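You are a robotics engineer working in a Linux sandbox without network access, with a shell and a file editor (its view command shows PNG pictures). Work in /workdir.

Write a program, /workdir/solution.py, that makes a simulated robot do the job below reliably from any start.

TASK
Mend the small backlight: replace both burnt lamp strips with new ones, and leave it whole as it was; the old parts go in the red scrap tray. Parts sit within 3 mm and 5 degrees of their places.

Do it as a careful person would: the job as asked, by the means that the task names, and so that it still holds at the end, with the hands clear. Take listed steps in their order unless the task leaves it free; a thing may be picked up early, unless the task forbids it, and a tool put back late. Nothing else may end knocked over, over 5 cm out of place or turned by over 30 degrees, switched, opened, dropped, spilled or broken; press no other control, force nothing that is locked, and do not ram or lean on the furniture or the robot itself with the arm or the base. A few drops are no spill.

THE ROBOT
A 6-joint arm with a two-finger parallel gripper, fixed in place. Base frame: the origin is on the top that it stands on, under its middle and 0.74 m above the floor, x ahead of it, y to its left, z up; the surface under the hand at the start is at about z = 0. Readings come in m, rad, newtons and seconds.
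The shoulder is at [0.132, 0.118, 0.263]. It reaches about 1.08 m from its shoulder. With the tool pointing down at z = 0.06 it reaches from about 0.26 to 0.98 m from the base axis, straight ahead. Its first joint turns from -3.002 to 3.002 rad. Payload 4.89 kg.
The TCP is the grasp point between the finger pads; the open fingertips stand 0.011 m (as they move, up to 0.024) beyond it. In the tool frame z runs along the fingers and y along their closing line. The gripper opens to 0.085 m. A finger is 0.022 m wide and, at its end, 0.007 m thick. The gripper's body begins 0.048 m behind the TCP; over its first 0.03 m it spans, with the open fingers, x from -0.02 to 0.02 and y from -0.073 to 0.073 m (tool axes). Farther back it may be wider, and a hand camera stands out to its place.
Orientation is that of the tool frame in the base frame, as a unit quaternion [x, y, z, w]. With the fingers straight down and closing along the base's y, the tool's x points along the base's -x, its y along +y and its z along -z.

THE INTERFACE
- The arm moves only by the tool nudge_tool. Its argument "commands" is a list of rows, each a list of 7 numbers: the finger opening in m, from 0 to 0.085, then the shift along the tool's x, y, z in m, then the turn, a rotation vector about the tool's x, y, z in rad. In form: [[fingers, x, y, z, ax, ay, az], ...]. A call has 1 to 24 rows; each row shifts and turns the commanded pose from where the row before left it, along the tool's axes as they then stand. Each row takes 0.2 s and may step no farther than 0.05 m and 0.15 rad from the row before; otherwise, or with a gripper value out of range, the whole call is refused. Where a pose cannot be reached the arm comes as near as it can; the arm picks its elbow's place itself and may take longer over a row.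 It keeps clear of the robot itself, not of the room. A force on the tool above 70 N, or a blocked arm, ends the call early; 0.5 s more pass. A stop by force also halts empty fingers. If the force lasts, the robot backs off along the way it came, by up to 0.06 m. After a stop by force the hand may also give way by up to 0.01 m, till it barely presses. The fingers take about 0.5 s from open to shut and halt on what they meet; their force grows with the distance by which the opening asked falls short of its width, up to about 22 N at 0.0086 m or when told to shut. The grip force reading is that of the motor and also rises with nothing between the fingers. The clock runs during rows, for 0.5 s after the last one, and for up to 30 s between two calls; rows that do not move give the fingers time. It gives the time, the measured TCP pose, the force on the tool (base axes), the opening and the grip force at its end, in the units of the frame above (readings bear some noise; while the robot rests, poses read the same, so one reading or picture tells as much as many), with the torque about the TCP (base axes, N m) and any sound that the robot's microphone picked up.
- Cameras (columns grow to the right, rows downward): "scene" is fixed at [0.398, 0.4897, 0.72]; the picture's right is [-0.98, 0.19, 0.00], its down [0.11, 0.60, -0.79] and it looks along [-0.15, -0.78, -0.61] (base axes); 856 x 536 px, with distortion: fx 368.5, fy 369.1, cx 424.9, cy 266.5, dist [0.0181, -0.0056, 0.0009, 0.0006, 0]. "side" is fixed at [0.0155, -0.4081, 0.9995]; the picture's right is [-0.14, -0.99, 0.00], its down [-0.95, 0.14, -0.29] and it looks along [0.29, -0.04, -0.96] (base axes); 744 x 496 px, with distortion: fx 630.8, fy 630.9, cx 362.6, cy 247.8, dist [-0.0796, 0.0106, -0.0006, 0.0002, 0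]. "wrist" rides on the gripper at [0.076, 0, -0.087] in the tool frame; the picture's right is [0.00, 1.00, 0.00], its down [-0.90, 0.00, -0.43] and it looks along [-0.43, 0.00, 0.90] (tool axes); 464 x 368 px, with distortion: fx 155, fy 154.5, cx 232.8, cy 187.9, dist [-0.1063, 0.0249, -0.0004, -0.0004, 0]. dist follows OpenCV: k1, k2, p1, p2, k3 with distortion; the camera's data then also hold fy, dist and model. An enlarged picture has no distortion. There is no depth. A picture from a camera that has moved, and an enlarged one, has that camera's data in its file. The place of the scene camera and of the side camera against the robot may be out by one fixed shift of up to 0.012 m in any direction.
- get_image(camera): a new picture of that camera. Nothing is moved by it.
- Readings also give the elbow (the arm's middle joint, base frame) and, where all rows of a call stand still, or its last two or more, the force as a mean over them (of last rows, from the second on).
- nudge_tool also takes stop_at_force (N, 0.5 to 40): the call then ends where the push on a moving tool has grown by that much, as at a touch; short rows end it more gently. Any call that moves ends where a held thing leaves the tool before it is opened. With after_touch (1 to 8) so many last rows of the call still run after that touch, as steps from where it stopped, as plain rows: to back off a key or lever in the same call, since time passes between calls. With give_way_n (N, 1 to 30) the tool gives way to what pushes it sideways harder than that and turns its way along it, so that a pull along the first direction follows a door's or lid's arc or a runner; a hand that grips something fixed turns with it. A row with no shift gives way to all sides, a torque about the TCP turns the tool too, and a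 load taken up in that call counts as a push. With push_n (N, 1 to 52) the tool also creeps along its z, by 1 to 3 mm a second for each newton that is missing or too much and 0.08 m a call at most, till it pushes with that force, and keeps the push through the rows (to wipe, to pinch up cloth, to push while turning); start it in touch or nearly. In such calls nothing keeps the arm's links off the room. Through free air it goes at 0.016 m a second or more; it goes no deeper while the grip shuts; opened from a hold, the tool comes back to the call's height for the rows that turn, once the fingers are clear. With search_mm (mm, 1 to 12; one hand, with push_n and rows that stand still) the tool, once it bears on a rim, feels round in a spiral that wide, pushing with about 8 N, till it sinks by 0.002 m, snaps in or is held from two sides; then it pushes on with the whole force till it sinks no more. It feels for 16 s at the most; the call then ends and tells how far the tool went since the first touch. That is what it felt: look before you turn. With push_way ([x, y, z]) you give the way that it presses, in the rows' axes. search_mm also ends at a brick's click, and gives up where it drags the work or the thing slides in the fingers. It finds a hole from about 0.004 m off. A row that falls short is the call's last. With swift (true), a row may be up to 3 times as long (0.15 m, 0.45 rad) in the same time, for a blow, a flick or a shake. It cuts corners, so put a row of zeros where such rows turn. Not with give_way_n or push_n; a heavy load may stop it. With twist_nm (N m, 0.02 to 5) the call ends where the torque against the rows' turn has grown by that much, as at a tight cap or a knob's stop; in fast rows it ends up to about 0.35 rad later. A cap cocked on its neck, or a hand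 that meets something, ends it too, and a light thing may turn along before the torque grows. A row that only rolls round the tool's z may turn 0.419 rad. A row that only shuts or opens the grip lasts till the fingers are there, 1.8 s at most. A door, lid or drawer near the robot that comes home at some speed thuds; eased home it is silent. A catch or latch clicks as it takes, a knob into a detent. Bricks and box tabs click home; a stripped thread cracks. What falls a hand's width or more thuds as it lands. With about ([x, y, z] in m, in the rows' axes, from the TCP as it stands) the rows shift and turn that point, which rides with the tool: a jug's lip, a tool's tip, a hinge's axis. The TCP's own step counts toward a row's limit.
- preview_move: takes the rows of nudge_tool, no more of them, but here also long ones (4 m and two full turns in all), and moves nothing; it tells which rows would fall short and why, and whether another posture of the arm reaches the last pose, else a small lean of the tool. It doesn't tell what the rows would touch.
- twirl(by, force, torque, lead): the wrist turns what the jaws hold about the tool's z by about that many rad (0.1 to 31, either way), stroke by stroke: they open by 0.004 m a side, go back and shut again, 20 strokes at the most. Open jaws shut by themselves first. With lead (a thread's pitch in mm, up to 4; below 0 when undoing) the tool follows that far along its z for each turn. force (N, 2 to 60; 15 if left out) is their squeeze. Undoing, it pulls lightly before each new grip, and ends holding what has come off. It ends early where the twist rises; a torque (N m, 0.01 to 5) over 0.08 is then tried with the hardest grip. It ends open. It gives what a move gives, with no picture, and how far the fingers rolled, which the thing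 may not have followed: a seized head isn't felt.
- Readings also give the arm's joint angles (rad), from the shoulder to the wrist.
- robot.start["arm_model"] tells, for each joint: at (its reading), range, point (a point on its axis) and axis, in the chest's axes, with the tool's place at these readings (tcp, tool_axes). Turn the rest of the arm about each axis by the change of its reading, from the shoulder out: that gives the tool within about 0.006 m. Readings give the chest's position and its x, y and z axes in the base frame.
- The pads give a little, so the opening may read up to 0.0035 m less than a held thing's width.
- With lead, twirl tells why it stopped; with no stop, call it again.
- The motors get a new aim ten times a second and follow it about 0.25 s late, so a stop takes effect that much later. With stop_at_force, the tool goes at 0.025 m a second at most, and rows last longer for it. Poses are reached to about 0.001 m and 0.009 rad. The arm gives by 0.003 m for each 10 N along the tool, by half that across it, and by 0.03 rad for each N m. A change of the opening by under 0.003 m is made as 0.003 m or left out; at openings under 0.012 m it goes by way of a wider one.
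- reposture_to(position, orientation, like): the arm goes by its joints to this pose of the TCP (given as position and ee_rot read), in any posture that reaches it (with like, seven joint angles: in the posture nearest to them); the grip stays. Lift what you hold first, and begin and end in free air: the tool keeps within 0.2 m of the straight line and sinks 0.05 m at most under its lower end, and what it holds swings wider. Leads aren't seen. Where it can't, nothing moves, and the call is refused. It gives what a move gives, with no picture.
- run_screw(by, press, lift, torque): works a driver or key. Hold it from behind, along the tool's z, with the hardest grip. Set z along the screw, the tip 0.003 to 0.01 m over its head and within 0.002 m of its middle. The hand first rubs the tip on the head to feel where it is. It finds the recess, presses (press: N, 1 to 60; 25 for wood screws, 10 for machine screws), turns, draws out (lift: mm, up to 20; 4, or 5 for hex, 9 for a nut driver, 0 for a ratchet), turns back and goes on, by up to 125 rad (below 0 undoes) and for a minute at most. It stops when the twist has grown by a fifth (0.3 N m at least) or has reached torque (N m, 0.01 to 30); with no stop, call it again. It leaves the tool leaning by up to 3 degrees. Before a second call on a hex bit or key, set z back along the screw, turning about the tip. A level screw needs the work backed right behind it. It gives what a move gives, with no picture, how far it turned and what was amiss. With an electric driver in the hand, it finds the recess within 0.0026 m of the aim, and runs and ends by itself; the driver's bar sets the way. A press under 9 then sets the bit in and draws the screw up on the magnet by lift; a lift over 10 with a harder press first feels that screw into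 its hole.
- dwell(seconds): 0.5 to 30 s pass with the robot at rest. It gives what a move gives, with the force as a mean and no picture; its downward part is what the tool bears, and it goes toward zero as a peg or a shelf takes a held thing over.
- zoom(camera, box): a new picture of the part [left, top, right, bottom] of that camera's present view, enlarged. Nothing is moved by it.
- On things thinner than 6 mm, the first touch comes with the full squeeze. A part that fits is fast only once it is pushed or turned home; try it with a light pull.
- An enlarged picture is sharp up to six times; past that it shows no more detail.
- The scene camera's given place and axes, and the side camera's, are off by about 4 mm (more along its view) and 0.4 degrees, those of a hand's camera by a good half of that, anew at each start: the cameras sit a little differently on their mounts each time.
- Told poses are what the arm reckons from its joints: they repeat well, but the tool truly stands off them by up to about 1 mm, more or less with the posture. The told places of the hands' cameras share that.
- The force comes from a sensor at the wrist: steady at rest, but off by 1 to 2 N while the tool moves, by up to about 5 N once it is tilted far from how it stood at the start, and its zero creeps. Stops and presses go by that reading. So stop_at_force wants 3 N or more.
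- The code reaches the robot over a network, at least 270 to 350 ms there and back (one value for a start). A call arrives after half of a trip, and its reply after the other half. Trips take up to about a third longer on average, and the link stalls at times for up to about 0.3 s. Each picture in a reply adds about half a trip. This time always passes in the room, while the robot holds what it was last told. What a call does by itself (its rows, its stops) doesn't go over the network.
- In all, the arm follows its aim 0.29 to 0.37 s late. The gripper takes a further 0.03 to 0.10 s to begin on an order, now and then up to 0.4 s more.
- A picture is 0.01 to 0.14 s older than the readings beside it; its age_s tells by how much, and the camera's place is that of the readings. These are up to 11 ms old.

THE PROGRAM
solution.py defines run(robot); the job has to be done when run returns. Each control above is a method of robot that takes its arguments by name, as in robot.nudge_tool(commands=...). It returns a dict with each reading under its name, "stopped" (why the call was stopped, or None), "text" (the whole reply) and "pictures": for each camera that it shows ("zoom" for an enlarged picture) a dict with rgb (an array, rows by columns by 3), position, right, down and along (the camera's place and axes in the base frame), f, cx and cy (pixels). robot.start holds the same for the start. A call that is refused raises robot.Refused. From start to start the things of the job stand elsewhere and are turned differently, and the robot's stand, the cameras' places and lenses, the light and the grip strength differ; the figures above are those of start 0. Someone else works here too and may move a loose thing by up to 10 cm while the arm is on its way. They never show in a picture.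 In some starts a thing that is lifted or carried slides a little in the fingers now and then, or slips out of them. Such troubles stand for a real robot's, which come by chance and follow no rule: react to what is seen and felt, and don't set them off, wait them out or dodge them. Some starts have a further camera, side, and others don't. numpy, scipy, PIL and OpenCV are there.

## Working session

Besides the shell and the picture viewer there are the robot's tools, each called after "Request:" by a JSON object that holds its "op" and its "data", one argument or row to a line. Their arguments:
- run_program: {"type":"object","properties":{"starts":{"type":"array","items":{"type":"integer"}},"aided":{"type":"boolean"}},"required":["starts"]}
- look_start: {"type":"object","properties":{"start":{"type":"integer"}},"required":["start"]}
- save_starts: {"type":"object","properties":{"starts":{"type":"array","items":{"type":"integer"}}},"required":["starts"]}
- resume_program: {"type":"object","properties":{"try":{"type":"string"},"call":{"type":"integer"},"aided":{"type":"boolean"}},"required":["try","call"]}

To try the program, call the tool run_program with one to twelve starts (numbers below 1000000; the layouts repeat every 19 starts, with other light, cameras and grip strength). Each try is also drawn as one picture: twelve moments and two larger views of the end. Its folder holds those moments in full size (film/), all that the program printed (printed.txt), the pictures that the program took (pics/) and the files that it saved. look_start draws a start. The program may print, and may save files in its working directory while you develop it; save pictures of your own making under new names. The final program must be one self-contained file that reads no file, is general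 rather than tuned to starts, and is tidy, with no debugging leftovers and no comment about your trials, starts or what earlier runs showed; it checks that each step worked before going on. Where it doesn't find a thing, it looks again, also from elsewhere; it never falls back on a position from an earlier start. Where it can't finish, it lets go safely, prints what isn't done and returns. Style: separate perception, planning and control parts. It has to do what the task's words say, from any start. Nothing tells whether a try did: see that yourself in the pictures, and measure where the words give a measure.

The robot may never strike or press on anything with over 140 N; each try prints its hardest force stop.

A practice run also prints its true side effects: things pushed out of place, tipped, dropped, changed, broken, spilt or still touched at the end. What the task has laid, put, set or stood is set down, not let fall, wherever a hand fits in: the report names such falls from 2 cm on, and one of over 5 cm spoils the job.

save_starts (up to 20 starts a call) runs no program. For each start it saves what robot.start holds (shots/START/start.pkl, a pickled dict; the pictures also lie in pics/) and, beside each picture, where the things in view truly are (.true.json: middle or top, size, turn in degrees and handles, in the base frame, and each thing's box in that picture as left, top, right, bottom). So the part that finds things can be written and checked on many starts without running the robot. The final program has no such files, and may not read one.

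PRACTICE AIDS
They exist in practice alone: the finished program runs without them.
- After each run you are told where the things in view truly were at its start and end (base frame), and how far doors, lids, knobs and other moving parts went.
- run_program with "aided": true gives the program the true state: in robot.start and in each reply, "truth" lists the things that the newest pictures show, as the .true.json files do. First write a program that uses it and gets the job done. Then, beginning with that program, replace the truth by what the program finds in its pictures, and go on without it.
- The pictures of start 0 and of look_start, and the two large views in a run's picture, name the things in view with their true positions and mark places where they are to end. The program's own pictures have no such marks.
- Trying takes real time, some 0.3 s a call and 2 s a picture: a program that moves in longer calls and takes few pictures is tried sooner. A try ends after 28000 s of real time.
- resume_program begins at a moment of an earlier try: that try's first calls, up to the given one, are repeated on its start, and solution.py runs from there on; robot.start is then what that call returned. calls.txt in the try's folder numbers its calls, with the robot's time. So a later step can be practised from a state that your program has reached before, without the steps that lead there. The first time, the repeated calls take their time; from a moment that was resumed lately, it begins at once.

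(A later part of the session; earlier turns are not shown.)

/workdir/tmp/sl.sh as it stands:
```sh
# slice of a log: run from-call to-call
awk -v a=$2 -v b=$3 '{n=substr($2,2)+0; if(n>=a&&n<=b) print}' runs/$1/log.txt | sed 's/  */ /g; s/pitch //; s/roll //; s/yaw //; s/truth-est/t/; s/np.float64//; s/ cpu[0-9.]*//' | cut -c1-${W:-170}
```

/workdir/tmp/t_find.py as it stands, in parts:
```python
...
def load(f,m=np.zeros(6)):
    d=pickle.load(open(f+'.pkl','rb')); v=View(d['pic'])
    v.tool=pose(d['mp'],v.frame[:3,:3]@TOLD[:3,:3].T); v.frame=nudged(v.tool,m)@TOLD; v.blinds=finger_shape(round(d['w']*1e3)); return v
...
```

```bash
cd /workdir; cat tmp/ev.sh; sh tmp/ev.sh runs/013_start1 | cut -c1-200 | head -150
```

```text
# events only
for d in "$@"; do echo "== $d"; grep -v "   mv[0-9]\| look_from \|scorch\| take  \| leave  \|placement\|lower (True\|lower (np.True" $d/log.txt | grep -v "fit[0-9]* .* n1 like \(0.[6-9]\|1\.\)" | sed 's/np.float64//; s/0000000000[0-9]*//; s/  */ /g' | cut -c1-${W:-190}; done
== runs/013_start1
 1.7 #1 match_looks (0.88, (array([ 190.6, -526.2]), -92)) cpu1.0
 1.7 #1 match_looks (0.73, (array([ 190.3, -534.2]), -92)) cpu1.1
 1.7 #1 match_looks (0.81, (array([ 206.6, -526.8]), -92)) cpu1.1
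 9.1 #4 match_looks (0.85, (array([ 193.5, -523.2]), -89)) cpu0.2
 25.6 #16 slip [2.6 0.1 3.3] [-0. 1. 0.7] pan [ 192.1 -520.9 0. ] -89.89337392499323
 31.2 #19 sightings ['[-270.0 26.9 20.0 | yaw 89.9', '[-390.7 99.9 20.0 | yaw 101.9', '[-130.1 0.6 20.0 | yaw 89.9', '[-407.5 201.9 20.0 | yaw 95.9', '[-330.0 23.0 20.0 | yaw 89.9', '[-137.9
 31.2 #20 fit001 new strip n96 like 0.98 [-269.7 26.1 19.7 | yaw -90.1 pitch 0.4 roll 0.2] moved [ 3.8 -1. 10.7] [ 0.6 -0.4 -180. ] truth-est [-0.7 1.1 0.3]
 31.2 #21 fit002 new strip n96 like 0.97 [-395.2 101.0 11.5 | yaw -75.8 pitch -0.1 roll -178.1] moved [ 2.4 -0.6 2.5] [ 3.6 -179.9 3. ] truth-est [-0.4 0.5 0.5]
 31.2 #22 fit003 new strip n96 like 0.35 [-124.6 -5.9 9.3 | yaw 89.2 pitch -0.2 roll 143.3] moved [-1. -0.4 0.3] [143.3 -1. 0. ] truth-est [ 6.1 27.5 17.4]
 31.2 #23 fit004 new strip n96 like 0.35 [-410.5 190.6 29.8 | yaw 103.7 pitch -1.0 roll -123.4] moved [-14.3 -1.4 20.8] [-123.1 -9. 3.5] truth-est [-89.6 -16.6 -18.7]
 42.7 #26 fit005 new strip n97 like 0.98 [-269.8 25.9 19.5 | yaw -90.0 pitch 0.2 roll 0.1] moved [ 0.2 -0. -0.2] [-0.1 -0.2 0. ] truth-est [-0.5 1.1 0.5]
 48.4 #29 fit006 new strip n97 like 0.97 [-394.9 101.0 12.1 | yaw -75.7 pitch -0.2 roll -179.0] moved [ 0.1 -0.3 -0.6] [-0.9 0.2 -0.1] truth-est [-0.4 0.8 -0.1]
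 48.4 #31 preview: would fall short: row 17 (row 17: the arm would meet the robot's body; short by 0.004 m and 0.0 rad; no clear posture reaches the last pose from here; it does w
 48.4 #32 preview: would fall short: row 19 (row 19: the arm would meet the robot's body; short by 0.004 m and 0.0 rad; no clear posture reaches the last pose from here; it does w
 48.4 #33 preview: would fall short: row 12, 13, 15, 16 (row 12: the arm would meet the robot's body; short by 0.004 m and 0.0 rad; no clear posture reaches the last pose from her
 48.4 #34 preview: would fall short: row 14 (row 14: the arm would meet the robot's body; short by 0.02 m and 0.052 rad; no clear posture reaches the last pose from here; it does 
 48.4 #36 preview: would fall short: row 22, 23, 24 (row 22: the arm would meet the robot's body; short by 0.015 m and 0.122 rad; another posture of the arm reaches the last pose)
 48.4 #37 preview: would fall short: row 21, 22, 23, 24 (row 21: the arm would meet the robot's body; short by 0.008 m and 0.087 rad; another posture of the arm reaches the last p
 48.4 #39 preview: would fall short: row 14, 16, 17 (row 14: the arm would meet the robot's body; short by 0.023 m and 0.087 rad; no clear posture reaches the last pose from here;
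 48.4 #40 preview: would fall short: row 14, 19 (row 14: the arm would meet the robot's body; short by 0.023 m and 0.07 rad; no clear posture reaches the last pose from here; it d
 48.4 #42 preview: would fall short: row 19, 20, 21, 22, 23, 24 (row 19: the arm would meet the robot's body; short by 0.023 m and 0.262 rad; another posture of the arm reaches th
 48.4 #43 transfer ('peg', 'peg block', 48, ((0.45), 0.013, '[-147.1 -51.0 50.8 | yaw 60.0 pitch 15.0 roll -0.0]')) cpu1.3
 76.4 #53 preview: would fall short: row 10, 12, 13 (row 10: the arm would meet the robot's body; short by 0.015 m and 0.122 rad; another posture of the arm reaches the last pose)
 76.4 #54 preview: would fall short: row 9, 10, 12, 13 (row 9: the arm would meet the robot's body; short by 0.007 m and 0.052 rad; another posture of the arm reaches the last pos
 94.0 #66 bring DONE peg -> peg block real 149 cpu2.2
 94.0 #68 transfer ('burnt strip', 'scrap tray', 144, ((0.24), 0.018, '[-149.5 0.4 46.9 | yaw -90.0 pitch -0.0 roll -0.0]')) cpu0.2
 133.8 #88 bring DONE burnt strip -> scrap tray real 210 cpu1.1
 133.8 #90 transfer ('new strip', 'backlight', 1, ((0.32), 0.018, '[-269.8 31.2 45.6 | yaw -90.1 pitch -14.8 roll 0.1]')) cpu0.1
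 170.8 #110 bring DONE new strip -> backlight real 265 cpu0.9
 170.8 #111 preview: would fall short: row 15 (row 15: the arm would meet the robot's body; short by 0.014 m and 0.0 rad; no clear posture reaches the last pose from here; it does w
 170.8 #112 preview: would fall short: row 15 (row 15: the arm would meet the robot's body; short by 0.015 m and 0.0 rad; no clear posture reaches the last pose from here; it does w
 170.8 #113 preview: would fall short: row 21, 22, 23, 24 (row 21: the arm would meet the robot's body; short by 0.004 m and 0.122 rad; another posture of the arm reaches the last p
 170.8 #114 preview: would fall short: row 21, 22, 23, 24 (row 21: the arm would meet the robot's body; short by 0.008 m and 0.227 rad; another posture of the arm reaches the last p
 170.8 #115 preview: would fall short: row 14, 15, 16, 18, 19 (row 14: the arm would meet the robot's body; short by 0.005 m and 0.052 rad; no clear posture reaches the last pose fr
 170.8 #116 preview: would fall short: row 14, 15, 16, 18, 19 (row 14: the arm would meet the robot's body; short by 0.011 m and 0.122 rad; no clear posture reaches the last pose fr
 170.8 #118 preview: would fall short: row 6 (row 6: the arm would meet the robot's body; short by 0.01 m and 0.07 rad; no clear posture reaches the last pose from here; it does wit
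 170.8 #119 preview: would fall short: row 6 (row 6: the arm would meet the robot's body; short by 0.01 m and 0.07 rad; no clear posture reaches the last pose from here; it does wit
 170.8 #120 transfer ('peg', 'backlight', 24, ((0.57), 0.013, '[-262.3 -107.6 46.1 | yaw 29.9 pitch 15.0 roll 0.0]')) cpu0.8
 197.5 #130 preview: would fall short: row 9, 10, 11, 12, 13, 14, 15, 16, 17, 18, 19, 20, 21, 22, 23, 24 (row 9: the arm would meet the robot's body; short by 0.003 m and 0.105 rad;
 197.5 #131 preview: would fall short: row 9, 10, 11, 12, 13, 14, 15, 16, 17, 18, 19, 20, 21, 22, 23, 24 (row 9: the arm would meet the robot's body; short by 0.008 m and 0.262 rad;
 201.9 #135 leave TROUBLE a peg cannot be brought to the backlight as it is held
 201.9 #135 leave TROUBLE a peg cannot be brought to the peg block as it is held
 228.6 #148 get_clear cpu0.5
 228.6 #150 transfer ('peg', 'backlight', 24, (0.04, 0.013, '[-99.9 0.1 48.2 | yaw -90.0 pitch 0.1 roll 0.0]')) cpu0.1
 260.2 #170 bring DONE peg -> backlight real 384 cpu2.7
 260.2 #172 preview: would fall short: row 15 (row 15: the arm would meet the robot's body; short by 0.015 m and 0.0 rad; no clear posture reaches the last pose from here; it does w
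 260.2 #173 preview: would fall short: row 15 (row 15: the arm would meet the robot's body; short by 0.015 m and 0.0 rad; no clear posture reaches the last pose from here; it does w
 260.2 #175 preview: would fall short: row 16, 17, 18, 19, 20, 21, 22, 23, 24 (row 16: the arm would meet the robot's body; short by 0.006 m and 0.209 rad; another posture of the ar
 260.2 #176 preview: would fall short: row 14, 15, 16, 17, 18, 19, 20, 21, 22, 23, 24 (row 14: the arm would meet the robot's body; short by 0.002 m and 0.07 rad; another posture of
 260.2 #178 preview: would fall short: row 9, 10, 11, 12, 13, 14, 15, 16 (row 9: the arm would meet the robot's body; short by 0.004 m and 0.07 rad; no clear posture reaches the las
 260.2 #179 preview: would fall short: row 9, 10, 11, 12, 13, 14, 15, 16 (row 9: the arm would meet the robot's body; short by 0.009 m and 0.122 rad; no clear posture reaches the la
 260.2 #182 transfer ('peg', 'peg block', 48, ((0.57), 0.013, '[50.0 -64.5 49.6 | yaw -90.1 pitch 15.0 roll 0.0]')) cpu0.8
 280.7 #191 preview: would fall short: row 16, 17, 18, 19, 20, 21, 22, 23, 24 (row 16: the arm would meet the robot's body; short by 0.014 m and 0.227 rad; no clear posture reaches 
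 280.7 #192 preview: would fall short: row 16, 17, 18, 19, 20, 21, 22, 23, 24 (row 16: the arm would meet the robot's body; short by 0.017 m and 0.262 rad; no clear posture reaches 
 280.7 #193 preview: would fall short: row 18, 19, 20, 21, 22, 23, 24 (row 18: the arm would meet the robot's body; short by 0.005 m and 0.07 rad; another posture of the arm reaches
 280.7 #194 preview: would fall short: row 18, 19, 20, 21, 22, 23, 24 (row 18: the arm would meet the robot's body; short by 0.009 m and 0.122 rad; another posture of the arm reache
 280.7 #194 leave TROUBLE a peg cannot be brought to the peg block as it is held
 280.7 #195 preview: would fall short: row 16, 17, 18, 19, 20, 21, 22, 23, 24 (row 16: the arm would meet the robot's body; short by 0.014 m and 0.227 rad; no clear posture reaches 
 280.7 #196 preview: would fall short: row 16, 17, 18, 19, 20, 21, 22, 23, 24 (row 16: the arm would meet the robot's body; short by 0.017 m and 0.262 rad; no clear posture reaches 
 280.7 #197 preview: would fall short: row 18, 19, 20, 21, 22, 23, 24 (row 18: the arm would meet the robot's body; short by 0.005 m and 0.07 rad; another posture of the arm reaches
 280.7 #198 preview: would fall short: row 18, 19, 20, 21, 22, 23, 24 (row 18: the arm would meet the robot's body; short by 0.009 m and 0.122 rad; another posture of the arm reache
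 280.7 #198 leave TROUBLE a peg cannot be brought to the peg block as it is held
 302.7 #210 get_clear cpu0.7
 302.7 #212 preview: would fall short: row 16 (row 16: the arm would meet the robot's body; short by 0.016 m and 0.0 rad; no clear posture reaches the last pose from here; it does w
 302.7 #213 preview: would fall short: row 9, 10, 11, 12, 13 (row 9: the arm would meet the robot's body; short by 0.009 m and 0.07 rad; no clear posture reaches the last pose from 
 302.7 #215 preview: would fall short: row 14, 15, 16, 17, 18, 19, 20, 21, 22, 23, 24 (row 14: the arm would meet the robot's body; short by 0.007 m and 0.175 rad; another posture o
 302.7 #216 preview: would fall short: row 12, 13, 14, 15, 16, 17, 18, 19, 20, 21, 22, 23, 24 (row 12: the arm would meet the robot's body; short by 0.003 m and 0.087 rad; another p
 302.7 #218 preview: would fall short: row 9, 10, 11, 12, 13, 14, 15, 16, 17 (row 9: the arm would meet the robot's body; short by 0.005 m and 0.052 rad; no clear posture reaches th
 302.7 #219 preview: would fall short: row 8, 9, 10, 11, 12, 13, 14, 15, 16, 17 (row 8: the arm would meet the robot's body; short by 0.003 m and 0.035 rad; no clear posture reaches
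 302.7 #222 transfer ('peg', 'peg block', 48, ((0.57), 0.013, '[-99.8 -8.9 49.1 | yaw -90.0 pitch 14.9 roll 0.0]')) cpu0.8
 320.4 #231 preview: would fall short: row 13, 14, 15, 16, 17, 18, 19, 20, 21, 22, 23, 24 (row 13: the arm would meet the robot's body; short by 0.011 m and 0.297 rad; no clear post
 320.4 #232 preview: would fall short: row 11, 12, 13, 14, 15, 16, 17, 18, 19, 20, 21, 22, 23, 24 (row 11: the arm would meet the robot's body; short by 0.003 m and 0.07 rad; no cle
 320.4 #233 preview: would fall short: row 24 (row 24: the arm would meet the robot's body; short by 0.02 m and 0.0 rad; another posture of the arm reaches the last pose)
 320.4 #234 preview: would fall short: row 17, 18, 19, 20, 21, 24 (row 17: the arm would meet the robot's body; short by 0.009 m and 0.209 rad; another posture of the arm reaches th
 320.4 #234 leave TROUBLE a peg cannot be brought to the peg block as it is held
 320.4 #235 preview: would fall short: row 13, 14, 15, 16, 17, 18, 19, 20, 21, 22, 23, 24 (row 13: the arm would meet the robot's body; short by 0.011 m and 0.297 rad; no clear post
 320.4 #236 preview: would fall short: row 11, 12, 13, 14, 15, 16, 17, 18, 19, 20, 21, 22, 23, 24 (row 11: the arm would meet the robot's body; short by 0.003 m and 0.07 rad; no cle
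 320.4 #237 preview: would fall short: row 24 (row 24: the arm would meet the robot's body; short by 0.02 m and 0.0 rad; another posture of the arm reaches the last pose)
 320.4 #238 preview: would fall short: row 17, 18, 19, 20, 21, 24 (row 17: the arm would meet the robot's body; short by 0.009 m and 0.209 rad; another posture of the arm reaches th
 320.4 #238 leave TROUBLE a peg cannot be brought to the peg block as it is held
 340.9 #250 get_clear cpu0.7
 340.9 #252 preview: would fall short: row 16 (row 16: the arm would meet the robot's body; short by 0.015 m and 0.0 rad; no clear posture reaches the last pose from here; it does w
 340.9 #253 preview: would fall short: row 9, 10, 11, 12, 13 (row 9: the arm would meet the robot's body; short by 0.01 m and 0.07 rad; no clear posture reaches the last pose from h
 340.9 #255 preview: would fall short: row 14, 15, 16, 17, 18, 19, 20, 21, 22, 23, 24 (row 14: the arm would meet the robot's body; short by 0.008 m and 0.192 rad; another posture o
 340.9 #256 preview: would fall short: row 12, 13, 14, 15, 16, 17, 18, 19, 20, 21, 22, 23, 24 (row 12: the arm would meet the robot's body; short by 0.004 m and 0.087 rad; another p
 340.9 #258 preview: would fall short: row 9, 10, 11, 12, 13, 14, 15, 16, 17 (row 9: the arm would meet the robot's body; short by 0.005 m and 0.052 rad; no clear posture reaches th
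 340.9 #259 preview: would fall short: row 8, 9, 10, 11, 12, 13, 14, 15, 16, 17 (row 8: the arm would meet the robot's body; short by 0.004 m and 0.035 rad; no clear posture reaches
 340.9 #262 transfer ('peg', 'peg block', 48, ((0.57), 0.013, '[-99.9 -9.3 49.0 | yaw -90.0 pitch 14.9 roll 0.0]')) cpu0.7
 358.9 #271 preview: would fall short: row 12, 13, 14, 15, 16, 17, 18, 19, 20, 21, 22, 23, 24 (row 12: the arm would meet the robot's body; short by 0.005 m and 0.14 rad; no clear p
 358.9 #272 preview: would fall short: row 11, 12, 13, 14, 15, 16, 17, 18, 19, 20, 21, 22, 23, 24 (row 11: the arm would meet the robot's body; short by 0.006 m and 0.157 rad; no cl
 358.9 #273 preview: would fall short: row 24 (row 24: the arm would meet the robot's body; short by 0.025 m and 0.0 rad; another posture of the arm reaches the last pose)
 358.9 #274 preview: would fall short: row 16, 17, 18, 19, 20, 21, 22, 23, 24 (row 16: the arm would meet the robot's body; short by 0.007 m and 0.175 rad; another posture of the ar
 358.9 #274 leave TROUBLE a peg cannot be brought to the peg block as it is held
 358.9 #275 preview: would fall short: row 12, 13, 14, 15, 16, 17, 18, 19, 20, 21, 22, 23, 24 (row 12: the arm would meet the robot's body; short by 0.005 m and 0.14 rad; no clear p
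 358.9 #276 preview: would fall short: row 11, 12, 13, 14, 15, 16, 17, 18, 19, 20, 21, 22, 23, 24 (row 11: the arm would meet the robot's body; short by 0.006 m and 0.157 rad; no cl
 358.9 #277 preview: would fall short: row 24 (row 24: the arm would meet the robot's body; short by 0.025 m and 0.0 rad; another posture of the arm reaches the last pose)
 358.9 #278 preview: would fall short: row 16, 17, 18, 19, 20, 21, 22, 23, 24 (row 16: the arm would meet the robot's body; short by 0.007 m and 0.175 rad; another posture of the ar
 358.9 #278 leave TROUBLE a peg cannot be brought to the peg block as it is held
 379.5 #290 get_clear cpu0.8
 379.5 #292 preview: would fall short: row 16 (row 16: the arm would meet the robot's body; short by 0.014 m and 0.0 rad; no clear posture reaches the last pose from here; it does w
 379.5 #293 preview: would fall short: row 9, 10, 11, 12, 13 (row 9: the arm would meet the robot's body; short by 0.007 m and 0.052 rad; no clear posture reaches the last pose from
 379.5 #295 preview: would fall short: row 14, 15, 16, 17, 18, 19, 20, 21, 22, 23, 24 (row 14: the arm would meet the robot's body; short by 0.005 m and 0.122 rad; another posture o
 379.5 #296 preview: would fall short: row 13, 14, 15, 16, 17, 18, 19, 20, 21, 22, 23, 24 (row 13: the arm would meet the robot's body; short by 0.011 m and 0.279 rad; another postu
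 379.5 #298 preview: would fall short: row 10, 11, 12, 13, 14, 15, 16, 17 (row 10: the arm would meet the robot's body; short by 0.012 m and 0.122 rad; no clear posture reaches the 
 379.5 #299 preview: would fall short: row 9, 10, 11, 12, 13, 14, 15, 16, 17 (row 9: the arm would meet the robot's body; short by 0.012 m and 0.122 rad; no clear posture reaches th
 379.5 #302 transfer ('peg', 'peg block', 48, ((0.57), 0.013, '[-99.5 -8.9 49.3 | yaw -90.0 pitch 14.9 roll 0.0]')) cpu0.8
 397.6 #311 preview: would fall short: row 12, 13, 14, 15, 16, 17, 18, 19, 20, 21, 22, 23, 24 (row 12: the arm would meet the robot's body; short by 0.004 m and 0.122 rad; no clear 
 397.6 #312 preview: would fall short: row 11, 12, 13, 14, 15, 16, 17, 18, 19, 20, 21, 22, 23, 24 (row 11: the arm would meet the robot's body; short by 0.005 m and 0.14 rad; no cle
 397.6 #313 preview: would fall short: row 24 (row 24: the arm would meet the robot's body; short by 0.023 m and 0.0 rad; another posture of the arm reaches the last pose)
 397.6 #314 preview: would fall short: row 16, 17, 18, 19, 20, 21, 22, 23, 24 (row 16: the arm would meet the robot's body; short by 0.004 m and 0.105 rad; another posture of the ar
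 397.6 #314 leave TROUBLE a peg cannot be brought to the peg block as it is held
 397.6 #315 preview: would fall short: row 12, 13, 14, 15, 16, 17, 18, 19, 20, 21, 22, 23, 24 (row 12: the arm would meet the robot's body; short by 0.004 m and 0.122 rad; no clear 
 397.6 #316 preview: would fall short: row 11, 12, 13, 14, 15, 16, 17, 18, 19, 20, 21, 22, 23, 24 (row 11: the arm would meet the robot's body; short by 0.005 m and 0.14 rad; no cle
 397.6 #317 preview: would fall short: row 24 (row 24: the arm would meet the robot's body; short by 0.023 m and 0.0 rad; another posture of the arm reaches the last pose)
 397.6 #318 preview: would fall short: row 16, 17, 18, 19, 20, 21, 22, 23, 24 (row 16: the arm would meet the robot's body; short by 0.004 m and 0.105 rad; another posture of the ar
 397.6 #318 leave TROUBLE a peg cannot be brought to the peg block as it is held
 418.2 #330 get_clear cpu0.7
 418.2 #332 preview: would fall short: row 16 (row 16: the arm would meet the robot's body; short by 0.011 m and 0.0 rad; no clear posture reaches the last pose from here; it does w
 418.2 #333 preview: would fall short: row 9, 10, 11, 12, 13 (row 9: the arm would meet the robot's body; short by 0.006 m and 0.052 rad; no clear posture reaches the last pose from
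 418.2 #335 preview: would fall short: row 14, 15, 16, 17, 18, 19, 20, 21, 22, 23, 24 (row 14: the arm would meet the robot's body; short by 0.005 m and 0.122 rad; another posture o
 418.2 #336 preview: would fall short: row 13, 14, 15, 16, 17, 18, 19, 20, 21, 22, 23, 24 (row 13: the arm would meet the robot's body; short by 0.012 m and 0.279 rad; another postu
 418.2 #338 preview: would fall short: row 10, 11, 12, 13, 14, 15, 16, 17 (row 10: the arm would meet the robot's body; short by 0.012 m and 0.122 rad; no clear posture reaches the 
 418.2 #339 preview: would fall short: row 9, 10, 11, 12, 13, 14, 15, 16, 17 (row 9: the arm would meet the robot's body; short by 0.012 m and 0.122 rad; no clear posture reaches th
 418.2 #342 transfer ('peg', 'peg block', 48, ((0.57), 0.013, '[-99.6 -9.2 48.8 | yaw -90.0 pitch 14.9 roll 0.0]')) cpu0.8
 436.3 #351 preview: would fall short: row 12, 13, 14, 15, 16, 17, 18, 19, 20, 21, 22, 23, 24 (row 12: the arm would meet the robot's body; short by 0.002 m and 0.07 rad; no clear p
 436.3 #352 preview: would fall short: row 11, 12, 13, 14, 15, 16, 17, 18, 19, 20, 21, 22, 23, 24 (row 11: the arm would meet the robot's body; short by 0.004 m and 0.087 rad; no cl
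 436.3 #353 preview: would fall short: row 24 (row 24: the arm would meet the robot's body; short by 0.013 m and 0.0 rad; another posture of the arm reaches the last pose)
 436.3 #354 preview: would fall short: row 17, 18, 24 (row 17: the arm would meet the robot's body; short by 0.004 m and 0.105 rad; another posture of the arm reaches the last pose)
 436.3 #354 leave TROUBLE a peg cannot be brought to the peg block as it is held
 436.3 #355 preview: would fall short: row 12, 13, 14, 15, 16, 17, 18, 19, 20, 21, 22, 23, 24 (row 12: the arm would meet the robot's body; short by 0.002 m and 0.07 rad; no clear p
 436.3 #356 preview: would fall short: row 11, 12, 13, 14, 15, 16, 17, 18, 19, 20, 21, 22, 23, 24 (row 11: the arm would meet the robot's body; short by 0.004 m and 0.087 rad; no cl
 436.3 #357 preview: would fall short: row 24 (row 24: the arm would meet the robot's body; short by 0.013 m and 0.0 rad; another posture of the arm reaches the last pose)
 436.3 #358 preview: would fall short: row 17, 18, 24 (row 17: the arm would meet the robot's body; short by 0.004 m and 0.105 rad; another posture of the arm reaches the last pose)
 436.3 #358 leave TROUBLE a peg cannot be brought to the peg block as it is held
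 457.2 #370 get_clear cpu0.7
 457.2 #372 preview: would fall short: row 16 (row 16: the arm would meet the robot's body; short by 0.015 m and 0.0 rad; no clear posture reaches the last pose from here; it does w
 457.2 #373 preview: would fall short: row 9, 10, 11, 12, 13 (row 9: the arm would meet the robot's body; short by 0.007 m and 0.052 rad; no clear posture reaches the last pose from
 457.2 #375 preview: would fall short: row 14, 15, 16, 17, 18, 19, 20, 21, 22, 23, 24 (row 14: the arm would meet the robot's body; short by 0.005 m and 0.122 rad; another posture o
 457.2 #376 preview: would fall short: row 13, 14, 15, 16, 17, 18, 19, 20, 21, 22, 23, 24 (row 13: the arm would meet the robot's body; short by 0.012 m and 0.297 rad; another postu
 457.2 #378 preview: would fall short: row 9, 10, 11, 12, 13, 14, 15, 16, 17 (row 9: the arm would meet the robot's body; short by 0.003 m and 0.035 rad; no clear posture reaches th
 457.2 #379 preview: would fall short: row 9, 10, 11, 12, 13, 14, 15, 16, 17 (row 9: the arm would meet the robot's body; short by 0.012 m and 0.122 rad; no clear posture reaches th
 457.2 #382 transfer ('peg', 'peg block', 48, ((0.57), 0.013, '[-100.0 -10.2 49.2 | yaw -90.0 pitch 14.9 roll 0.0]')) cpu0.9
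 475.6 #391 preview: would fall short: row 12, 13, 14, 15, 16, 17, 18, 19, 20, 21, 22, 23, 24 (row 12: the arm would meet the robot's body; short by 0.004 m and 0.122 rad; no clear 
 475.6 #392 preview: would fall short: row 11, 12, 13, 14, 15, 16, 17, 18, 19, 20, 21, 22, 23, 24 (row 11: the arm would meet the robot's body; short by 0.006 m and 0.157 rad; no cl
 475.6 #393 preview: would fall short: row 24 (row 24: the arm would meet the robot's body; short by 0.019 m and 0.0 rad; another posture of the arm reaches the last pose)
 475.6 #394 preview: would fall short: row 17, 18, 19, 20, 21, 24 (row 17: the arm would meet the robot's body; short by 0.011 m and 0.262 rad; another posture of the arm reaches th
 475.6 #394 leave TROUBLE a peg cannot be brought to the peg block as it is held
 475.6 #395 preview: would fall short: row 12, 13, 14, 15, 16, 17, 18, 19, 20, 21, 22, 23, 24 (row 12: the arm would meet the robot's body; short by 0.004 m and 0.122 rad; no clear 
 475.6 #396 preview: would fall short: row 11, 12, 13, 14, 15, 16, 17, 18, 19, 20, 21, 22, 23, 24 (row 11: the arm would meet the robot's body; short by 0.006 m and 0.157 rad; no cl
```

```bash
cd /workdir; sed -i 's/grep -v "   mv\[0-9\]/grep -v "preview:\\|   mv[0-9]/' tmp/ev.sh; cat tmp/ev.sh; ls shots/1 shots/1/pics; python3 - <<'E'
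import pickle,numpy as np
for n in (1,3,0):
    s=pickle.load(open(f'shots/{n}/start.pkl','rb'))
    print(n,{k:s['arm_model'][k] for k in ('at','point','axis','tcp')}, s['chest position'])
print(s['arm_model']['range'])
E
```

```text
# events only
for d in "$@"; do echo "== $d"; grep -v "preview:\|   mv[0-9]\| look_from \|scorch\| take  \| leave  \|placement\|lower (True\|lower (np.True" $d/log.txt | grep -v "fit[0-9]* .* n1 like \(0.[6-9]\|1\.\)" | sed 's/np.float64//; s/0000000000[0-9]*//; s/  */ /g' | cut -c1-${W:-190}; done
shots/1:
pics
start.pkl

shots/1/pics:
000_scene.json
000_scene.png
000_scene.true.json
000_side.json
000_side.png
000_side.true.json
000_wrist.json
000_wrist.png
000_wrist.true.json
1 {'at': [-1.96611, 0.18623, 0.0, 1.70571, 1.89229, 1.56975, -1.96576], 'point': [[0.06, 0.0, 0.0], [0.1874, -0.0532, 0.0], [0.1874, -0.0532, 0.0], [0.0361, -0.0753, 0.4177], [-0.1071, -0.4186, 0.294], [0.0101, -0.4675, 0.294], [-0.0284, -0.5599, 0.194]], 'axis': [[0.0, 0.0, 1.0], [0.9228, -0.3852, 0.0], [0.0, 0.0, 0.0], [0.9228, -0.3852, 0.0], [-0.9228, 0.3852, 0.0], [0.3852, 0.9228, -0.0004], [0.0008, -0.0007, -1.0]], 'tcp': [-0.0283, -0.56, 0.052]} [-0.0001, -0.0001, 0.2632]
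3 {'at': [0.10577, 0.22724, 0.0, 1.84691, 2.07328, 1.57045, 0.10559], 'point': [[0.06, 0.0, 0.0], [0.0454, 0.1372, 0.0], [0.0454, 0.1372, 0.0], [0.1545, 0.0171, 0.4141], [0.4959, 0.0533, 0.225], [0.4825, 0.1796, 0.225], [0.5819, 0.1902, 0.1249]], 'axis': [[0.0, 0.0, 1.0], [-0.1056, 0.9944, 0.0], [0.0, 0.0, 0.0], [-0.1056, 0.9944, 0.0], [0.1056, -0.9944, 0.0], [-0.9944, -0.1056, 0.0008], [-0.0009, 0.0003, -1.0]], 'tcp': [0.5818, 0.1903, -0.0171]} [0.0, -0.0001, 0.263]
0 {'at': [-0.54803, 0.21118, 0.0, 1.62612, 1.83678, 1.5708, -0.54803], 'point': [[0.06, 0.0, 0.0], [0.1319, 0.1178, 0.0], [0.1319, 0.1178, 0.0], [0.1397, -0.0404, 0.4156], [0.4625, -0.2375, 0.3123], [0.5286, -0.1291, 0.3123], [0.6139, -0.1811, 0.2123]], 'axis': [[0.0, 0.0, 1.0], [0.521, 0.8536, 0.0], [0.0, 0.0, 0.0], [0.521, 0.8536, 0.0], [-0.521, -0.8536, 0.0], [-0.8536, 0.521, 0.0005], [-0.0005, 0.0002, -1.0]], 'tcp': [0.6139, -0.1811, 0.0702]} [0.0001, 0.0001, 0.2631]
[[-2.96706, 2.96706], [-1.65806, 1.95477], [0.0, 0.0], [0.03491, 2.86234], [-1.15192, 4.76475], [-2.96706, 2.96706], [-3.05433, 3.05433]]
```

View /workdir/runs/013_start1/film.png

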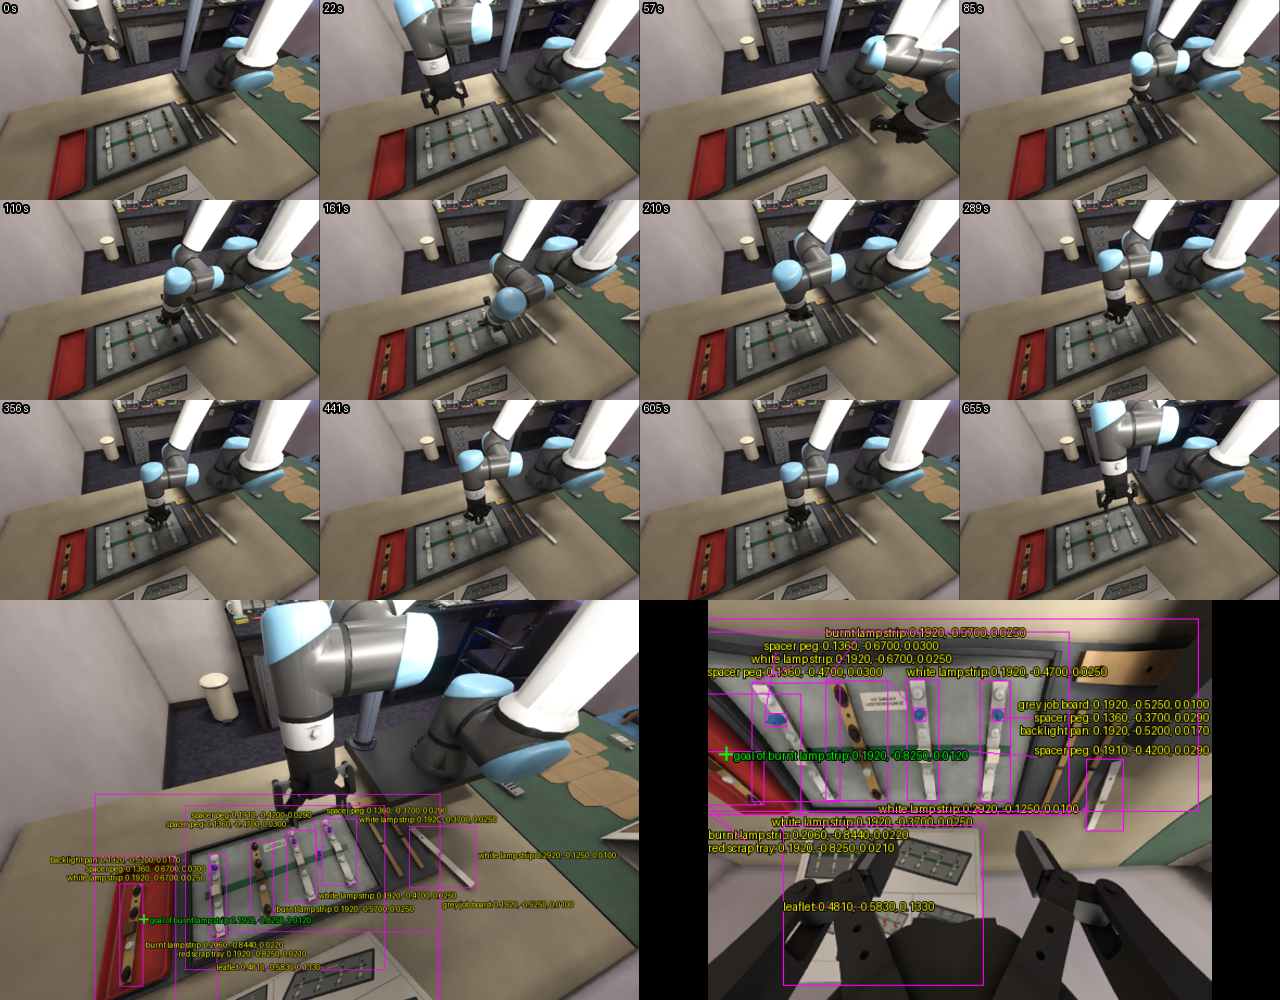

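```bash
cd /workdir; W=170 sh tmp/ev.sh runs/013_start11 | head -90
```

```text
== runs/013_start11
 2.4 #1 match_looks (0.89, (array([ 299.1, -518.6]), -88)) cpu1.1
 2.4 #1 match_looks (0.71, (array([ 299.1, -518.6]), -88)) cpu1.1
 2.4 #1 match_looks (0.88, (array([ 291.1, -518.9]), -88)) cpu1.1
 9.3 #4 match_looks (0.85, (array([ 293.1, -521.6]), -90)) cpu0.3
 26.1 #16 slip [-1.3 -0.5 -0.5] [-1.4 0.8 1.6] pan [ 291. -521.1 -0. ] -90.05620888713487
 32.1 #19 sightings ['[-268.0 25.1 20.0 | yaw 90.1', '[-300.2 39.3 20.0 | yaw 102.1', '[-148.1 229.0 20.0 | yaw 93.1', '[-330.0 19.0 20.0 | yaw 90.1', '[-138.2 -29.1 20.0
 32.1 #20 fit001 new strip n96 like 0.88 [-269.5 24.7 20.4 | yaw -89.9 pitch 1.0 roll 1.2] moved [ 4.2 0.7 11.4] [ 1.6 -1.8 -179.9] truth-est [ 1. 1.6 -0.4]
 32.1 #21 fit002 new strip n96 like 0.98 [-298.6 39.3 23.5 | yaw -76.8 pitch -4.2 roll 140.6] moved [ 3.2 -3.5 14.5] [ -0.4 -165.4 -59.2] truth-est [0.8 1.4 0. ]
 32.1 #22 fit003 new strip n96 like 0.33 [-152.8 227.3 30.8 | yaw -90.7 pitch -0.0 roll -162.3] moved [-4.9 9.3 21.8] [ -5.8 -177.2 27.6] truth-est [-226.5 -0.8 -3.8]
 32.1 #23 fit004 new strip n96 like 0.59 [-333.4 24.3 7.9 | yaw 89.7 pitch -1.2 roll -39.2] moved [10.1 0.1 -1.1] [-39.2 -1. -0.8] truth-est [ 15.4 -33.6 12.5]
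 43.1 #26 fit005 new strip n97 like 0.94 [-298.6 39.3 23.3 | yaw -76.8 pitch -4.1 roll 140.2] moved [-0.1 -0.1 0.2] [-0.3 -0. -0. ] truth-est [0.7 1.3 0.3]
 48.4 #29 fit006 new strip n97 like 0.89 [-269.7 24.9 19.5 | yaw -89.8 pitch 0.2 roll 0.7] moved [-0.1 -0.2 -1. ] [-0.4 -0.8 0.1] truth-est [0.8 1.4 0.5]
 48.4 #31 transfer ('peg', 'peg block', 48, ((0.25), 0.013, '[-150.0 -53.5 50.0 | yaw -90.0 pitch -15.0 roll 0.0]')) cpu0.2
 69.0 #43 fit009 peg n1 like 0.43 [-270.1 -111.5 64.4 | yaw -119.8 pitch 0.6 roll -0.3] moved [ 0.1 -0.3 -0.7] [0. 0.3 0. ] truth-est [ 0.2 -0.1 0.6]
 69.0 #43 leave TROUBLE a peg is not where it was expected
 89.0 #56 get_clear cpu0.4
 89.0 #58 transfer ('peg', 'peg block', 48, ((0.25), 0.013, '[-268.7 -109.8 47.4 | yaw -119.9 pitch -15.0 roll -0.0]')) cpu0.1
 118.5 #78 bring DONE peg -> peg block real 195 cpu1.8
 118.5 #80 transfer ('burnt strip', 'scrap tray', 144, ((0.24), 0.018, '[-150.3 -0.0 47.2 | yaw -90.0 pitch -0.0 roll -0.0]')) cpu0.2
 151.2 #99 bring DONE burnt strip -> scrap tray real 247 cpu1.0
 151.2 #99 transfer ('new strip', 'backlight', 1, None) cpu0.0
 151.2 #101 transfer ('new strip', 'backlight', 1, ((0.92), 0.018, '[-270.1 30.9 48.5 | yaw -90.0 pitch -14.8 roll 0.8]')) cpu0.1
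 187.2 #121 bring DONE new strip -> backlight real 303 cpu0.9
 187.2 #123 transfer ('peg', 'backlight', 24, ((0.25), 0.013, '[-268.8 -109.8 47.3 | yaw -119.9 pitch -15.0 roll -0.0]')) cpu0.1
 220.1 #143 bring DONE peg -> backlight real 348 cpu0.7
 220.1 #145 transfer ('peg', 'peg block', 48, ((0.25), 0.013, '[49.7 -53.6 49.5 | yaw -90.1 pitch -15.0 roll 0.0]')) cpu0.1
 240.8 #157 fit038 peg n1 like 0.48 [-270.6 -111.2 65.1 | yaw -119.9 pitch -0.1 roll 0.2] moved [ 0.1 -0.3 -0.5] [-0. 0.2 0. ] truth-est [ 0.9 -0.7 -0.1]
 249.4 #161 lower (np.False_, '[-268.5 -109.9 48.4 | yaw -120.0 pitch -15.2 roll 0.0]') cpu0.0
 263.0 #170 lower (np.False_, '[-269.2 -110.2 48.3 | yaw -120.0 pitch -15.5 roll 0.0]') cpu0.0
 281.4 #183 bring DONE peg -> peg block real 413 cpu1.2
 281.4 #185 transfer ('burnt strip', 'scrap tray', 144, ((0.24), 0.018, '[49.8 0.1 47.2 | yaw -90.0 pitch -0.0 roll 0.0]')) cpu0.2
 313.4 #204 bring DONE burnt strip -> scrap tray real 455 cpu0.9
 313.4 #204 transfer ('new strip', 'backlight', 1, None) cpu0.0
 313.4 #206 transfer ('new strip', 'backlight', 96, ((1.05), 0.0032, '[-286.3 44.2 49.5 | yaw -167.5 pitch -9.7 roll 4.2]')) cpu0.1
 322.1 #210 fit051 new strip n1 like 0.09 [-297.9 39.3 24.7 | yaw -77.1 pitch -5.4 roll 138.8] moved [ 0.3 0.4 -1.6] [-1.5 0.7 1.1] truth-est [-1.2 11. -5.2]
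 322.1 #210 take TROUBLE a new strip is not where it was expected
 325.1 #211 get_clear cpu0.0
 329.5 #214 sightings ['[-308.5 36.8 20.0 | yaw 93.1', '[-148.6 -0.5 20.0 | yaw 90.1', '[-145.3 -129.4 20.0 | yaw 174.1', '[-270.6 19.4 20.0 | yaw 90.1', '[-134.2 -60.5 2
 329.5 #215 fit052 new strip n96 like 0.97 [-308.8 36.9 19.7 | yaw -87.0 pitch -0.2 roll 178.7] moved [ 4.1 -3.4 10.7] [ -0.1 -179.8 -2.1] truth-est [0.8 1.3 0.3]
 329.5 #216 fit053 new strip n96 like 0.19 [-149.2 -135.3 12.4 | yaw 176.1 pitch 0.4 roll 179.2] moved [11.8 0.5 3.4] [179.2 3.2 -0.7] truth-est [136.1 1.8 14.6]
 329.5 #217 fit054 new strip n96 like 0.59 [-273.0 24.3 4.9 | yaw -90.3 pitch 1.5 roll 43.2] moved [ 9.8 0.2 -4.1] [ -2. 65.9 166.5] truth-est [13.4 35.8 11.6]
 329.5 #218 fit055 new strip n96 like 0.18 [-138.5 -56.0 31.9 | yaw -79.1 pitch -0.3 roll -170.6] moved [14.1 5.9 22.9] [ -1.8 -178.9 14.7] truth-est [56.8 12.9 -4.9]
 339.9 #221 fit056 new strip n97 like 0.98 [-308.6 36.9 20.2 | yaw -87.0 pitch -0.0 roll 179.9] moved [-0. -0.1 -0.4] [ 1.2 -0.1 0. ] truth-est [ 0.8 1.5 -0.2]
 339.9 #221 find_part cpu6.5
 339.9 #221 transfer ('new strip', 'backlight', 1, None) cpu0.0
 339.9 #223 transfer ('new strip', 'backlight', 96, ((1.05), 0.0032, '[-301.9 37.2 48.8 | yaw -177.0 pitch -30.1 roll 0.0]')) cpu0.2
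 374.2 #242 fit060 new strip n1 like 0.25 [-101.2 0.4 28.8 | yaw -89.9 pitch -0.0 roll -131.0] moved [-0.2 0.5 -0.7] [-11.1 -0.2 -0. ] truth-est [ 0.4 5.4 -4.5]
 374.2 #242 leave TROUBLE a new strip is not where it was expected
 377.1 #243 get_clear cpu0.0
 382.1 #246 sightings ['[-50.3 0.3 20.0 | yaw 90.1', '[99.3 -120.7 20.0 | yaw -167.9', '[-154.3 3.0 20.0 | yaw -92.9', '[-269.1 159.5 20.0 | yaw 93.1', '[-0.4 -142.0 20.0
 382.1 #247 fit061 new strip n96 like 0.22 [107.0 -121.1 16.0 | yaw -171.0 pitch -0.6 roll -57.2] moved [ 1.5 -3. 7. ] [-57.2 0.9 -3.1] truth-est [123.8 -41.7 8. ]
 382.1 #248 fit062 new strip n96 like 0.19 [-258.8 146.9 28.0 | yaw 91.4 pitch 1.5 roll 154.2] moved [-15.9 -19.3 19. ] [154.2 -1.7 -2.5] truth-est [-146.2 -106.7 -1.2]
 382.1 #249 fit063 new strip n96 like 0.19 [3.3 -135.6 27.7 | yaw 10.7 pitch -0.9 roll 46.3] moved [ -0.2 -10.5 18.7] [ 2.1 70.4 164.7] truth-est [138. 54.5 -4. ]
 382.1 #250 fit064 new strip n96 like 0.17 [90.7 116.9 28.8 | yaw -10.6 pitch -1.1 roll 100.4] moved [15.7 13. 19.8] [ 0.5 -137. -114. ] truth-est [-113.9 -58.4 -3.5]
 392.6 #253 sightings ['[-148.3 0.2 20.0 | yaw 90.1', '[99.8 -122.7 20.0 | yaw -167.9', '[-21.9 -146.6 20.0 | yaw -167.9', '[-48.3 0.3 20.0 | yaw 90.1', '[-178.3 -144.5 2
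 392.6 #254 fit065 new strip n96 like 0.22 [86.9 -119.3 28.2 | yaw 7.6 pitch 1.0 roll -105.7] moved [ 27.1 -12.4 19.2] [ -6.4 -141.8 107.5] truth-est [118.5 -62.4 -2.7]
 392.6 #255 fit066 new strip n96 like 0.13 [-23.2 -136.3 26.5 | yaw 10.5 pitch -2.1 roll 59.0] moved [ 9.3 -16.7 17.5] [ 4. 88.5 156.4] truth-est [138.9 28. -2.5]
 392.6 #256 fit067 new strip n96 like 0.15 [-173.8 -136.0 25.0 | yaw 169.6 pitch -3.1 roll -59.3] moved [ 4.2 -14.3 16. ] [-59.1 -5.1 2.6] truth-est [138.5 -23.1 -1. ]
 392.6 #257 fit068 new strip n96 like 0.72 [-105.3 0.3 22.9 | yaw 89.4 pitch -0.0 roll 89.7] moved [ 0. 6.1 13.9] [89.7 -0.5 -0.5] truth-est [0.6 1.8 0.1]
 403.7 #260 fit069 new strip n97 like 0.76 [-105.8 0.3 24.4 | yaw 89.5 pitch -0.2 roll 90.1] moved [ 0. 1.5 -0.5] [0.4 0. 0.2] truth-est [ 0.6 1.3 -1.3]
 403.7 #260 find_part cpu10.7
 403.7 #260 transfer ('new strip', 'backlight', 1, None) cpu0.0
 403.7 #262 transfer ('new strip', 'backlight', 96, ((1.34), 0.022, '[-82.7 0.0 41.9 | yaw -0.4 pitch 30.1 roll 0.3]')) cpu0.2
 438.4 #283 transfer ('new strip', 'backlight', 1, ((0.24), 0.018, '[-1.4 0.1 46.5 | yaw 90.1 pitch 1.2 roll 0.2]')) cpu0.2
 485.6 #305 bring DONE new strip -> backlight real 663 cpu20.4
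 485.6 #307 transfer ('peg', 'backlight', 24, ((0.25), 0.013, '[-269.0 -109.7 47.1 | yaw -120.0 pitch -15.0 roll 0.0]')) cpu0.1
 517.6 #323 lower (False, '[50.3 -53.6 50.0 | yaw -119.9 pitch -15.2 roll 0.0]') cpu0.0
 522.8 #328 leave TROUBLE a peg cannot be brought to the backlight as it is held
 522.8 #328 leave TROUBLE a peg cannot be brought to the peg block as it is held
 541.9 #340 get_clear cpu0.5
 541.9 #342 transfer ('peg', 'backlight', 24, (0.04, 0.013, '[-100.4 -1.6 49.0 | yaw -89.9 pitch -0.1 roll 0.1]')) cpu0.1
 569.8 #358 lower (False, '[49.8 -56.7 48.7 | yaw -90.1 pitch -0.3 roll -0.0]') cpu0.0
 575.1 #363 leave TROUBLE a peg cannot be brought to the backlight as it is held
 575.1 #363 leave TROUBLE a peg cannot be brought to the peg block as it is held
 594.1 #375 get_clear cpu0.5
 594.1 #377 transfer ('peg', 'backlight', 24, (0.04, 0.013, '[-99.6 -1.4 48.1 | yaw -89.9 pitch -0.1 roll 0.1]')) cpu0.1
 621.0 #393 lower (False, '[50.0 -55.5 48.2 | yaw -90.1 pitch -0.4 roll 0.0]') cpu0.0
 626.2 #398 leave TROUBLE a peg cannot be brought to the backlight as it is held
 626.2 #398 leave TROUBLE a peg cannot be brought to the peg block as it is held
 645.8 #410 get_clear cpu0.5
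 645.8 #412 transfer ('peg', 'backlight', 24, (0.04, 0.013, '[-100.0 -1.9 48.2 | yaw -89.9 pitch -0.1 roll 0.0]')) cpu0.1
 673.6 #428 lower (False, '[50.0 -57.2 48.9 | yaw -90.0 pitch -0.5 roll -0.0]') cpu0.0
 678.9 #433 leave TROUBLE a peg cannot be brought to the backlight as it is held
 678.9 #433 leave TROUBLE a peg cannot be brought to the peg block as it is held
 698.3 #445 get_clear cpu0.5
 698.3 #447 transfer ('peg', 'backlight', 24, (0.04, 0.013, '[-99.6 -1.3 48.4 | yaw -89.9 pitch -0.1 roll 0.0]')) cpu0.1
 725.7 #463 lower (False, '[50.1 -55.8 49.0 | yaw -90.1 pitch -0.1 roll 0.0]') cpu0.0
 731.1 #468 leave TROUBLE a peg cannot be brought to the backlight as it is held
 731.1 #468 leave TROUBLE a peg cannot be brought to the peg block as it is held
```

```bash
cd /workdir; sh tmp/sl.sh 013_start11 150 183 | cut -c1-210
```

```text
 229.8 #150 mv3 g21 f6 [49.7 -53.3 60.0 | -90.0 -14.7 -0.2] F [-0.3 -0.5 0.2] w20.9 
 231.9 #151 mv5 g21 f6 [49.6 -53.5 50.5 | -90.2 -14.9 0.3] F [ 0. -0.2 0.1] w20.9 
 233.4 #152 mv1 g0 f- [49.3 -53.5 50.6 | -89.7 -15.1 0.1] F [-0.1 0.2 0.7] w12.9 
 236.4 #153 mv6 g0 f38 [49.3 -53.5 92.3 | -89.7 -15.1 0.1] F [ 0.2 -0.3 -0.4] w12.9 pop 
 236.4 #153 take
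 236.4 #154 placement [-270.1 -111.8 20.4 | -119.9 0.0 -0.0]
 240.8 #155 mv14 g0 f- [-269.2 -109.1 93.1 | -119.9 -15.3 0.2] F [-0.3 0.1 -0.2] w12.9 
 240.8 #157 fit038 peg n1 like 0.48 [-270.6 -111.2 65.1 | -119.9 -0.1 0.2] moved [ 0.1 -0.3 -0.5] [-0. 0.2 0. ] t [ 0.9 -0.7 -0.1]
 240.8 #157 fit039 fixture3 n1 like 0.97 [-300.0 -112.0 0.4 | 0.0 -0.0 -0.0] moved [ 0.1 -0.2 0.4] [-0. -0. -0.] 
 244.7 #158 mv3 g0 f6 [-267.6 -109.8 61.8 | -120.2 -14.9 -0.2] F [-0.2 0. 0.1] w12.9 
 246.2 #159 mv2 g0 f6 [-269.0 -109.8 57.8 | -119.9 -15.4 0.1] F [-0.7 0. 0. ] w12.9 
 248.2 #160 mv10 g0 f6 [-269.0 -110.1 54.6 | -119.9 -15.4 0.1] F [-0.1 -0.1 -0.3] w12.9 stopped in row 5: the force on the tool changed by as much as was aske
 249.4 #161 mv1 g0 f- [-268.9 -110.1 54.7 | -119.9 -15.5 -0.0] F [-0.1 0.2 -0.4] w12.9 
 249.4 #161 lower (np.False_, '[-268.5 -109.9 48.4 | -120.0 -15.2 0.0]')
 252.3 #162 mv5 g0 f38 [-269.4 -110.4 93.2 | -119.9 -15.4 0.1] F [ 0.1 -0.9 -0.5] w12.9 
 252.3 #163 placement [-270.0 -111.9 20.4 | -120.0 -0.0 0.0]
 254.7 #164 mv4 g0 f- [-268.6 -109.6 93.0 | -119.9 -15.4 0.1] F [ 0. -0.7 -0.4] w12.9 
 254.7 #166 fit040 peg n1 like 0.62 [-269.4 -111.6 65.1 | -119.9 0.0 0.1] moved [-0.5 0.5 0.1] [-0. 0.2 -0. ] t [ 0.3 0.6 -0.1]
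 254.7 #166 fit041 fixture3 n1 like 0.94 [-300.0 -112.2 0.4 | 0.0 -0.0 -0.0] moved [-0. -0.2 0.4] [-0. -0. -0.] 
 258.5 #167 mv3 g0 f6 [-268.9 -110.1 61.3 | -119.9 -15.4 0.1] F [-0.2 -0.8 0. ] w12.9 
 260.0 #168 mv2 g0 f6 [-268.7 -110.1 58.2 | -119.9 -15.4 0.1] F [-0.1 -0.2 -0.5] w12.9 
 261.8 #169 mv10 g0 f6 [-268.8 -110.2 55.0 | -119.9 -15.4 0.1] F [0.4 0.3 1.3] w12.9 stopped in row 4: the force on the tool changed by as much as was aske
 263.0 #170 mv1 g0 f- [-268.8 -110.2 55.0 | -119.9 -15.5 -0.0] F [-0.1 0.4 0.4] w12.9 
 263.0 #170 lower (np.False_, '[-269.2 -110.2 48.3 | -120.0 -15.5 0.0]')
 266.0 #171 mv5 g0 f38 [-269.2 -110.4 92.9 | -119.9 -15.4 0.1] F [-0.4 -0.7 -0.5] w12.9 
 266.0 #172 placement [-270.0 -112.1 20.4 | -120.0 -0.0 0.0]
 268.3 #173 mv4 g0 f- [-269.2 -110.4 92.9 | -119.9 -15.4 0.1] F [-0.5 -0.4 -0.6] w12.9 
 268.3 #175 fit042 peg n1 like 0.83 [-269.3 -112.3 64.7 | -119.9 0.2 0.0] moved [-0.4 0.6 -0.4] [-0. 0.1 -0. ] t [0. 0.7 0.3]
 268.3 #175 fit043 fixture3 n1 like 0.94 [-300.0 -112.0 0.2 | 0.0 -0.0 0.0] moved [-0. 0.2 0.2] [ 0. -0. -0.] 
 272.0 #176 mv3 g0 f6 [-269.7 -109.4 61.2 | -120.3 -15.2 -0.4] F [-0.3 -0.5 0.2] w12.9 
 273.5 #177 mv2 g0 f6 [-270.2 -109.9 58.2 | -119.8 -15.8 0.1] F [-0.2 -0.4 0.4] w12.9 
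 276.5 #178 mv10 g0 f6 [-270.1 -109.8 47.6 | -119.8 -15.8 0.1] F [-0.1 0. 1.6] w12.9 stopped in row 10: the force on the tool changed by as much as was ask
 277.8 #179 mv1 g0 f- [-270.0 -109.8 47.6 | -119.8 -15.8 0.1] F [-0.1 -0.2 0.3] w12.9 
 277.8 #179 lower (np.True_, '[-269.9 -110.0 48.5 | -120.0 -15.6 0.0]')
 279.2 #180 mv1 g21 f- [-270.1 -109.8 47.6 | -119.8 -15.8 0.1] F [-0.2 -0.2 0. ] w21.7 
 281.4 #181 mv5 g21 f- [-270.1 -110.0 82.3 | -119.8 -15.8 0.1] F [-0.3 0.2 -0.5] w21.7 
 281.4 #183 fit044 fixture6 n1 like 0.91 [-300.2 -111.8 0.0 | -0.0 -0.0 0.0] moved [-0.1 0.2 0. ] [ 0. -0. -0.] 
 281.4 #183 fit045 peg n1 like 0.91 [-270.5 -112.2 20.0 | -120.0 0.0 0.1] moved [ 0.5 -0. -0. ] [ 0.1 0. -0. ] t [ 0.9 0.5 -0. ]
 281.4 #183 leave
 281.4 #183 bring DONE peg -> peg block real 413
```

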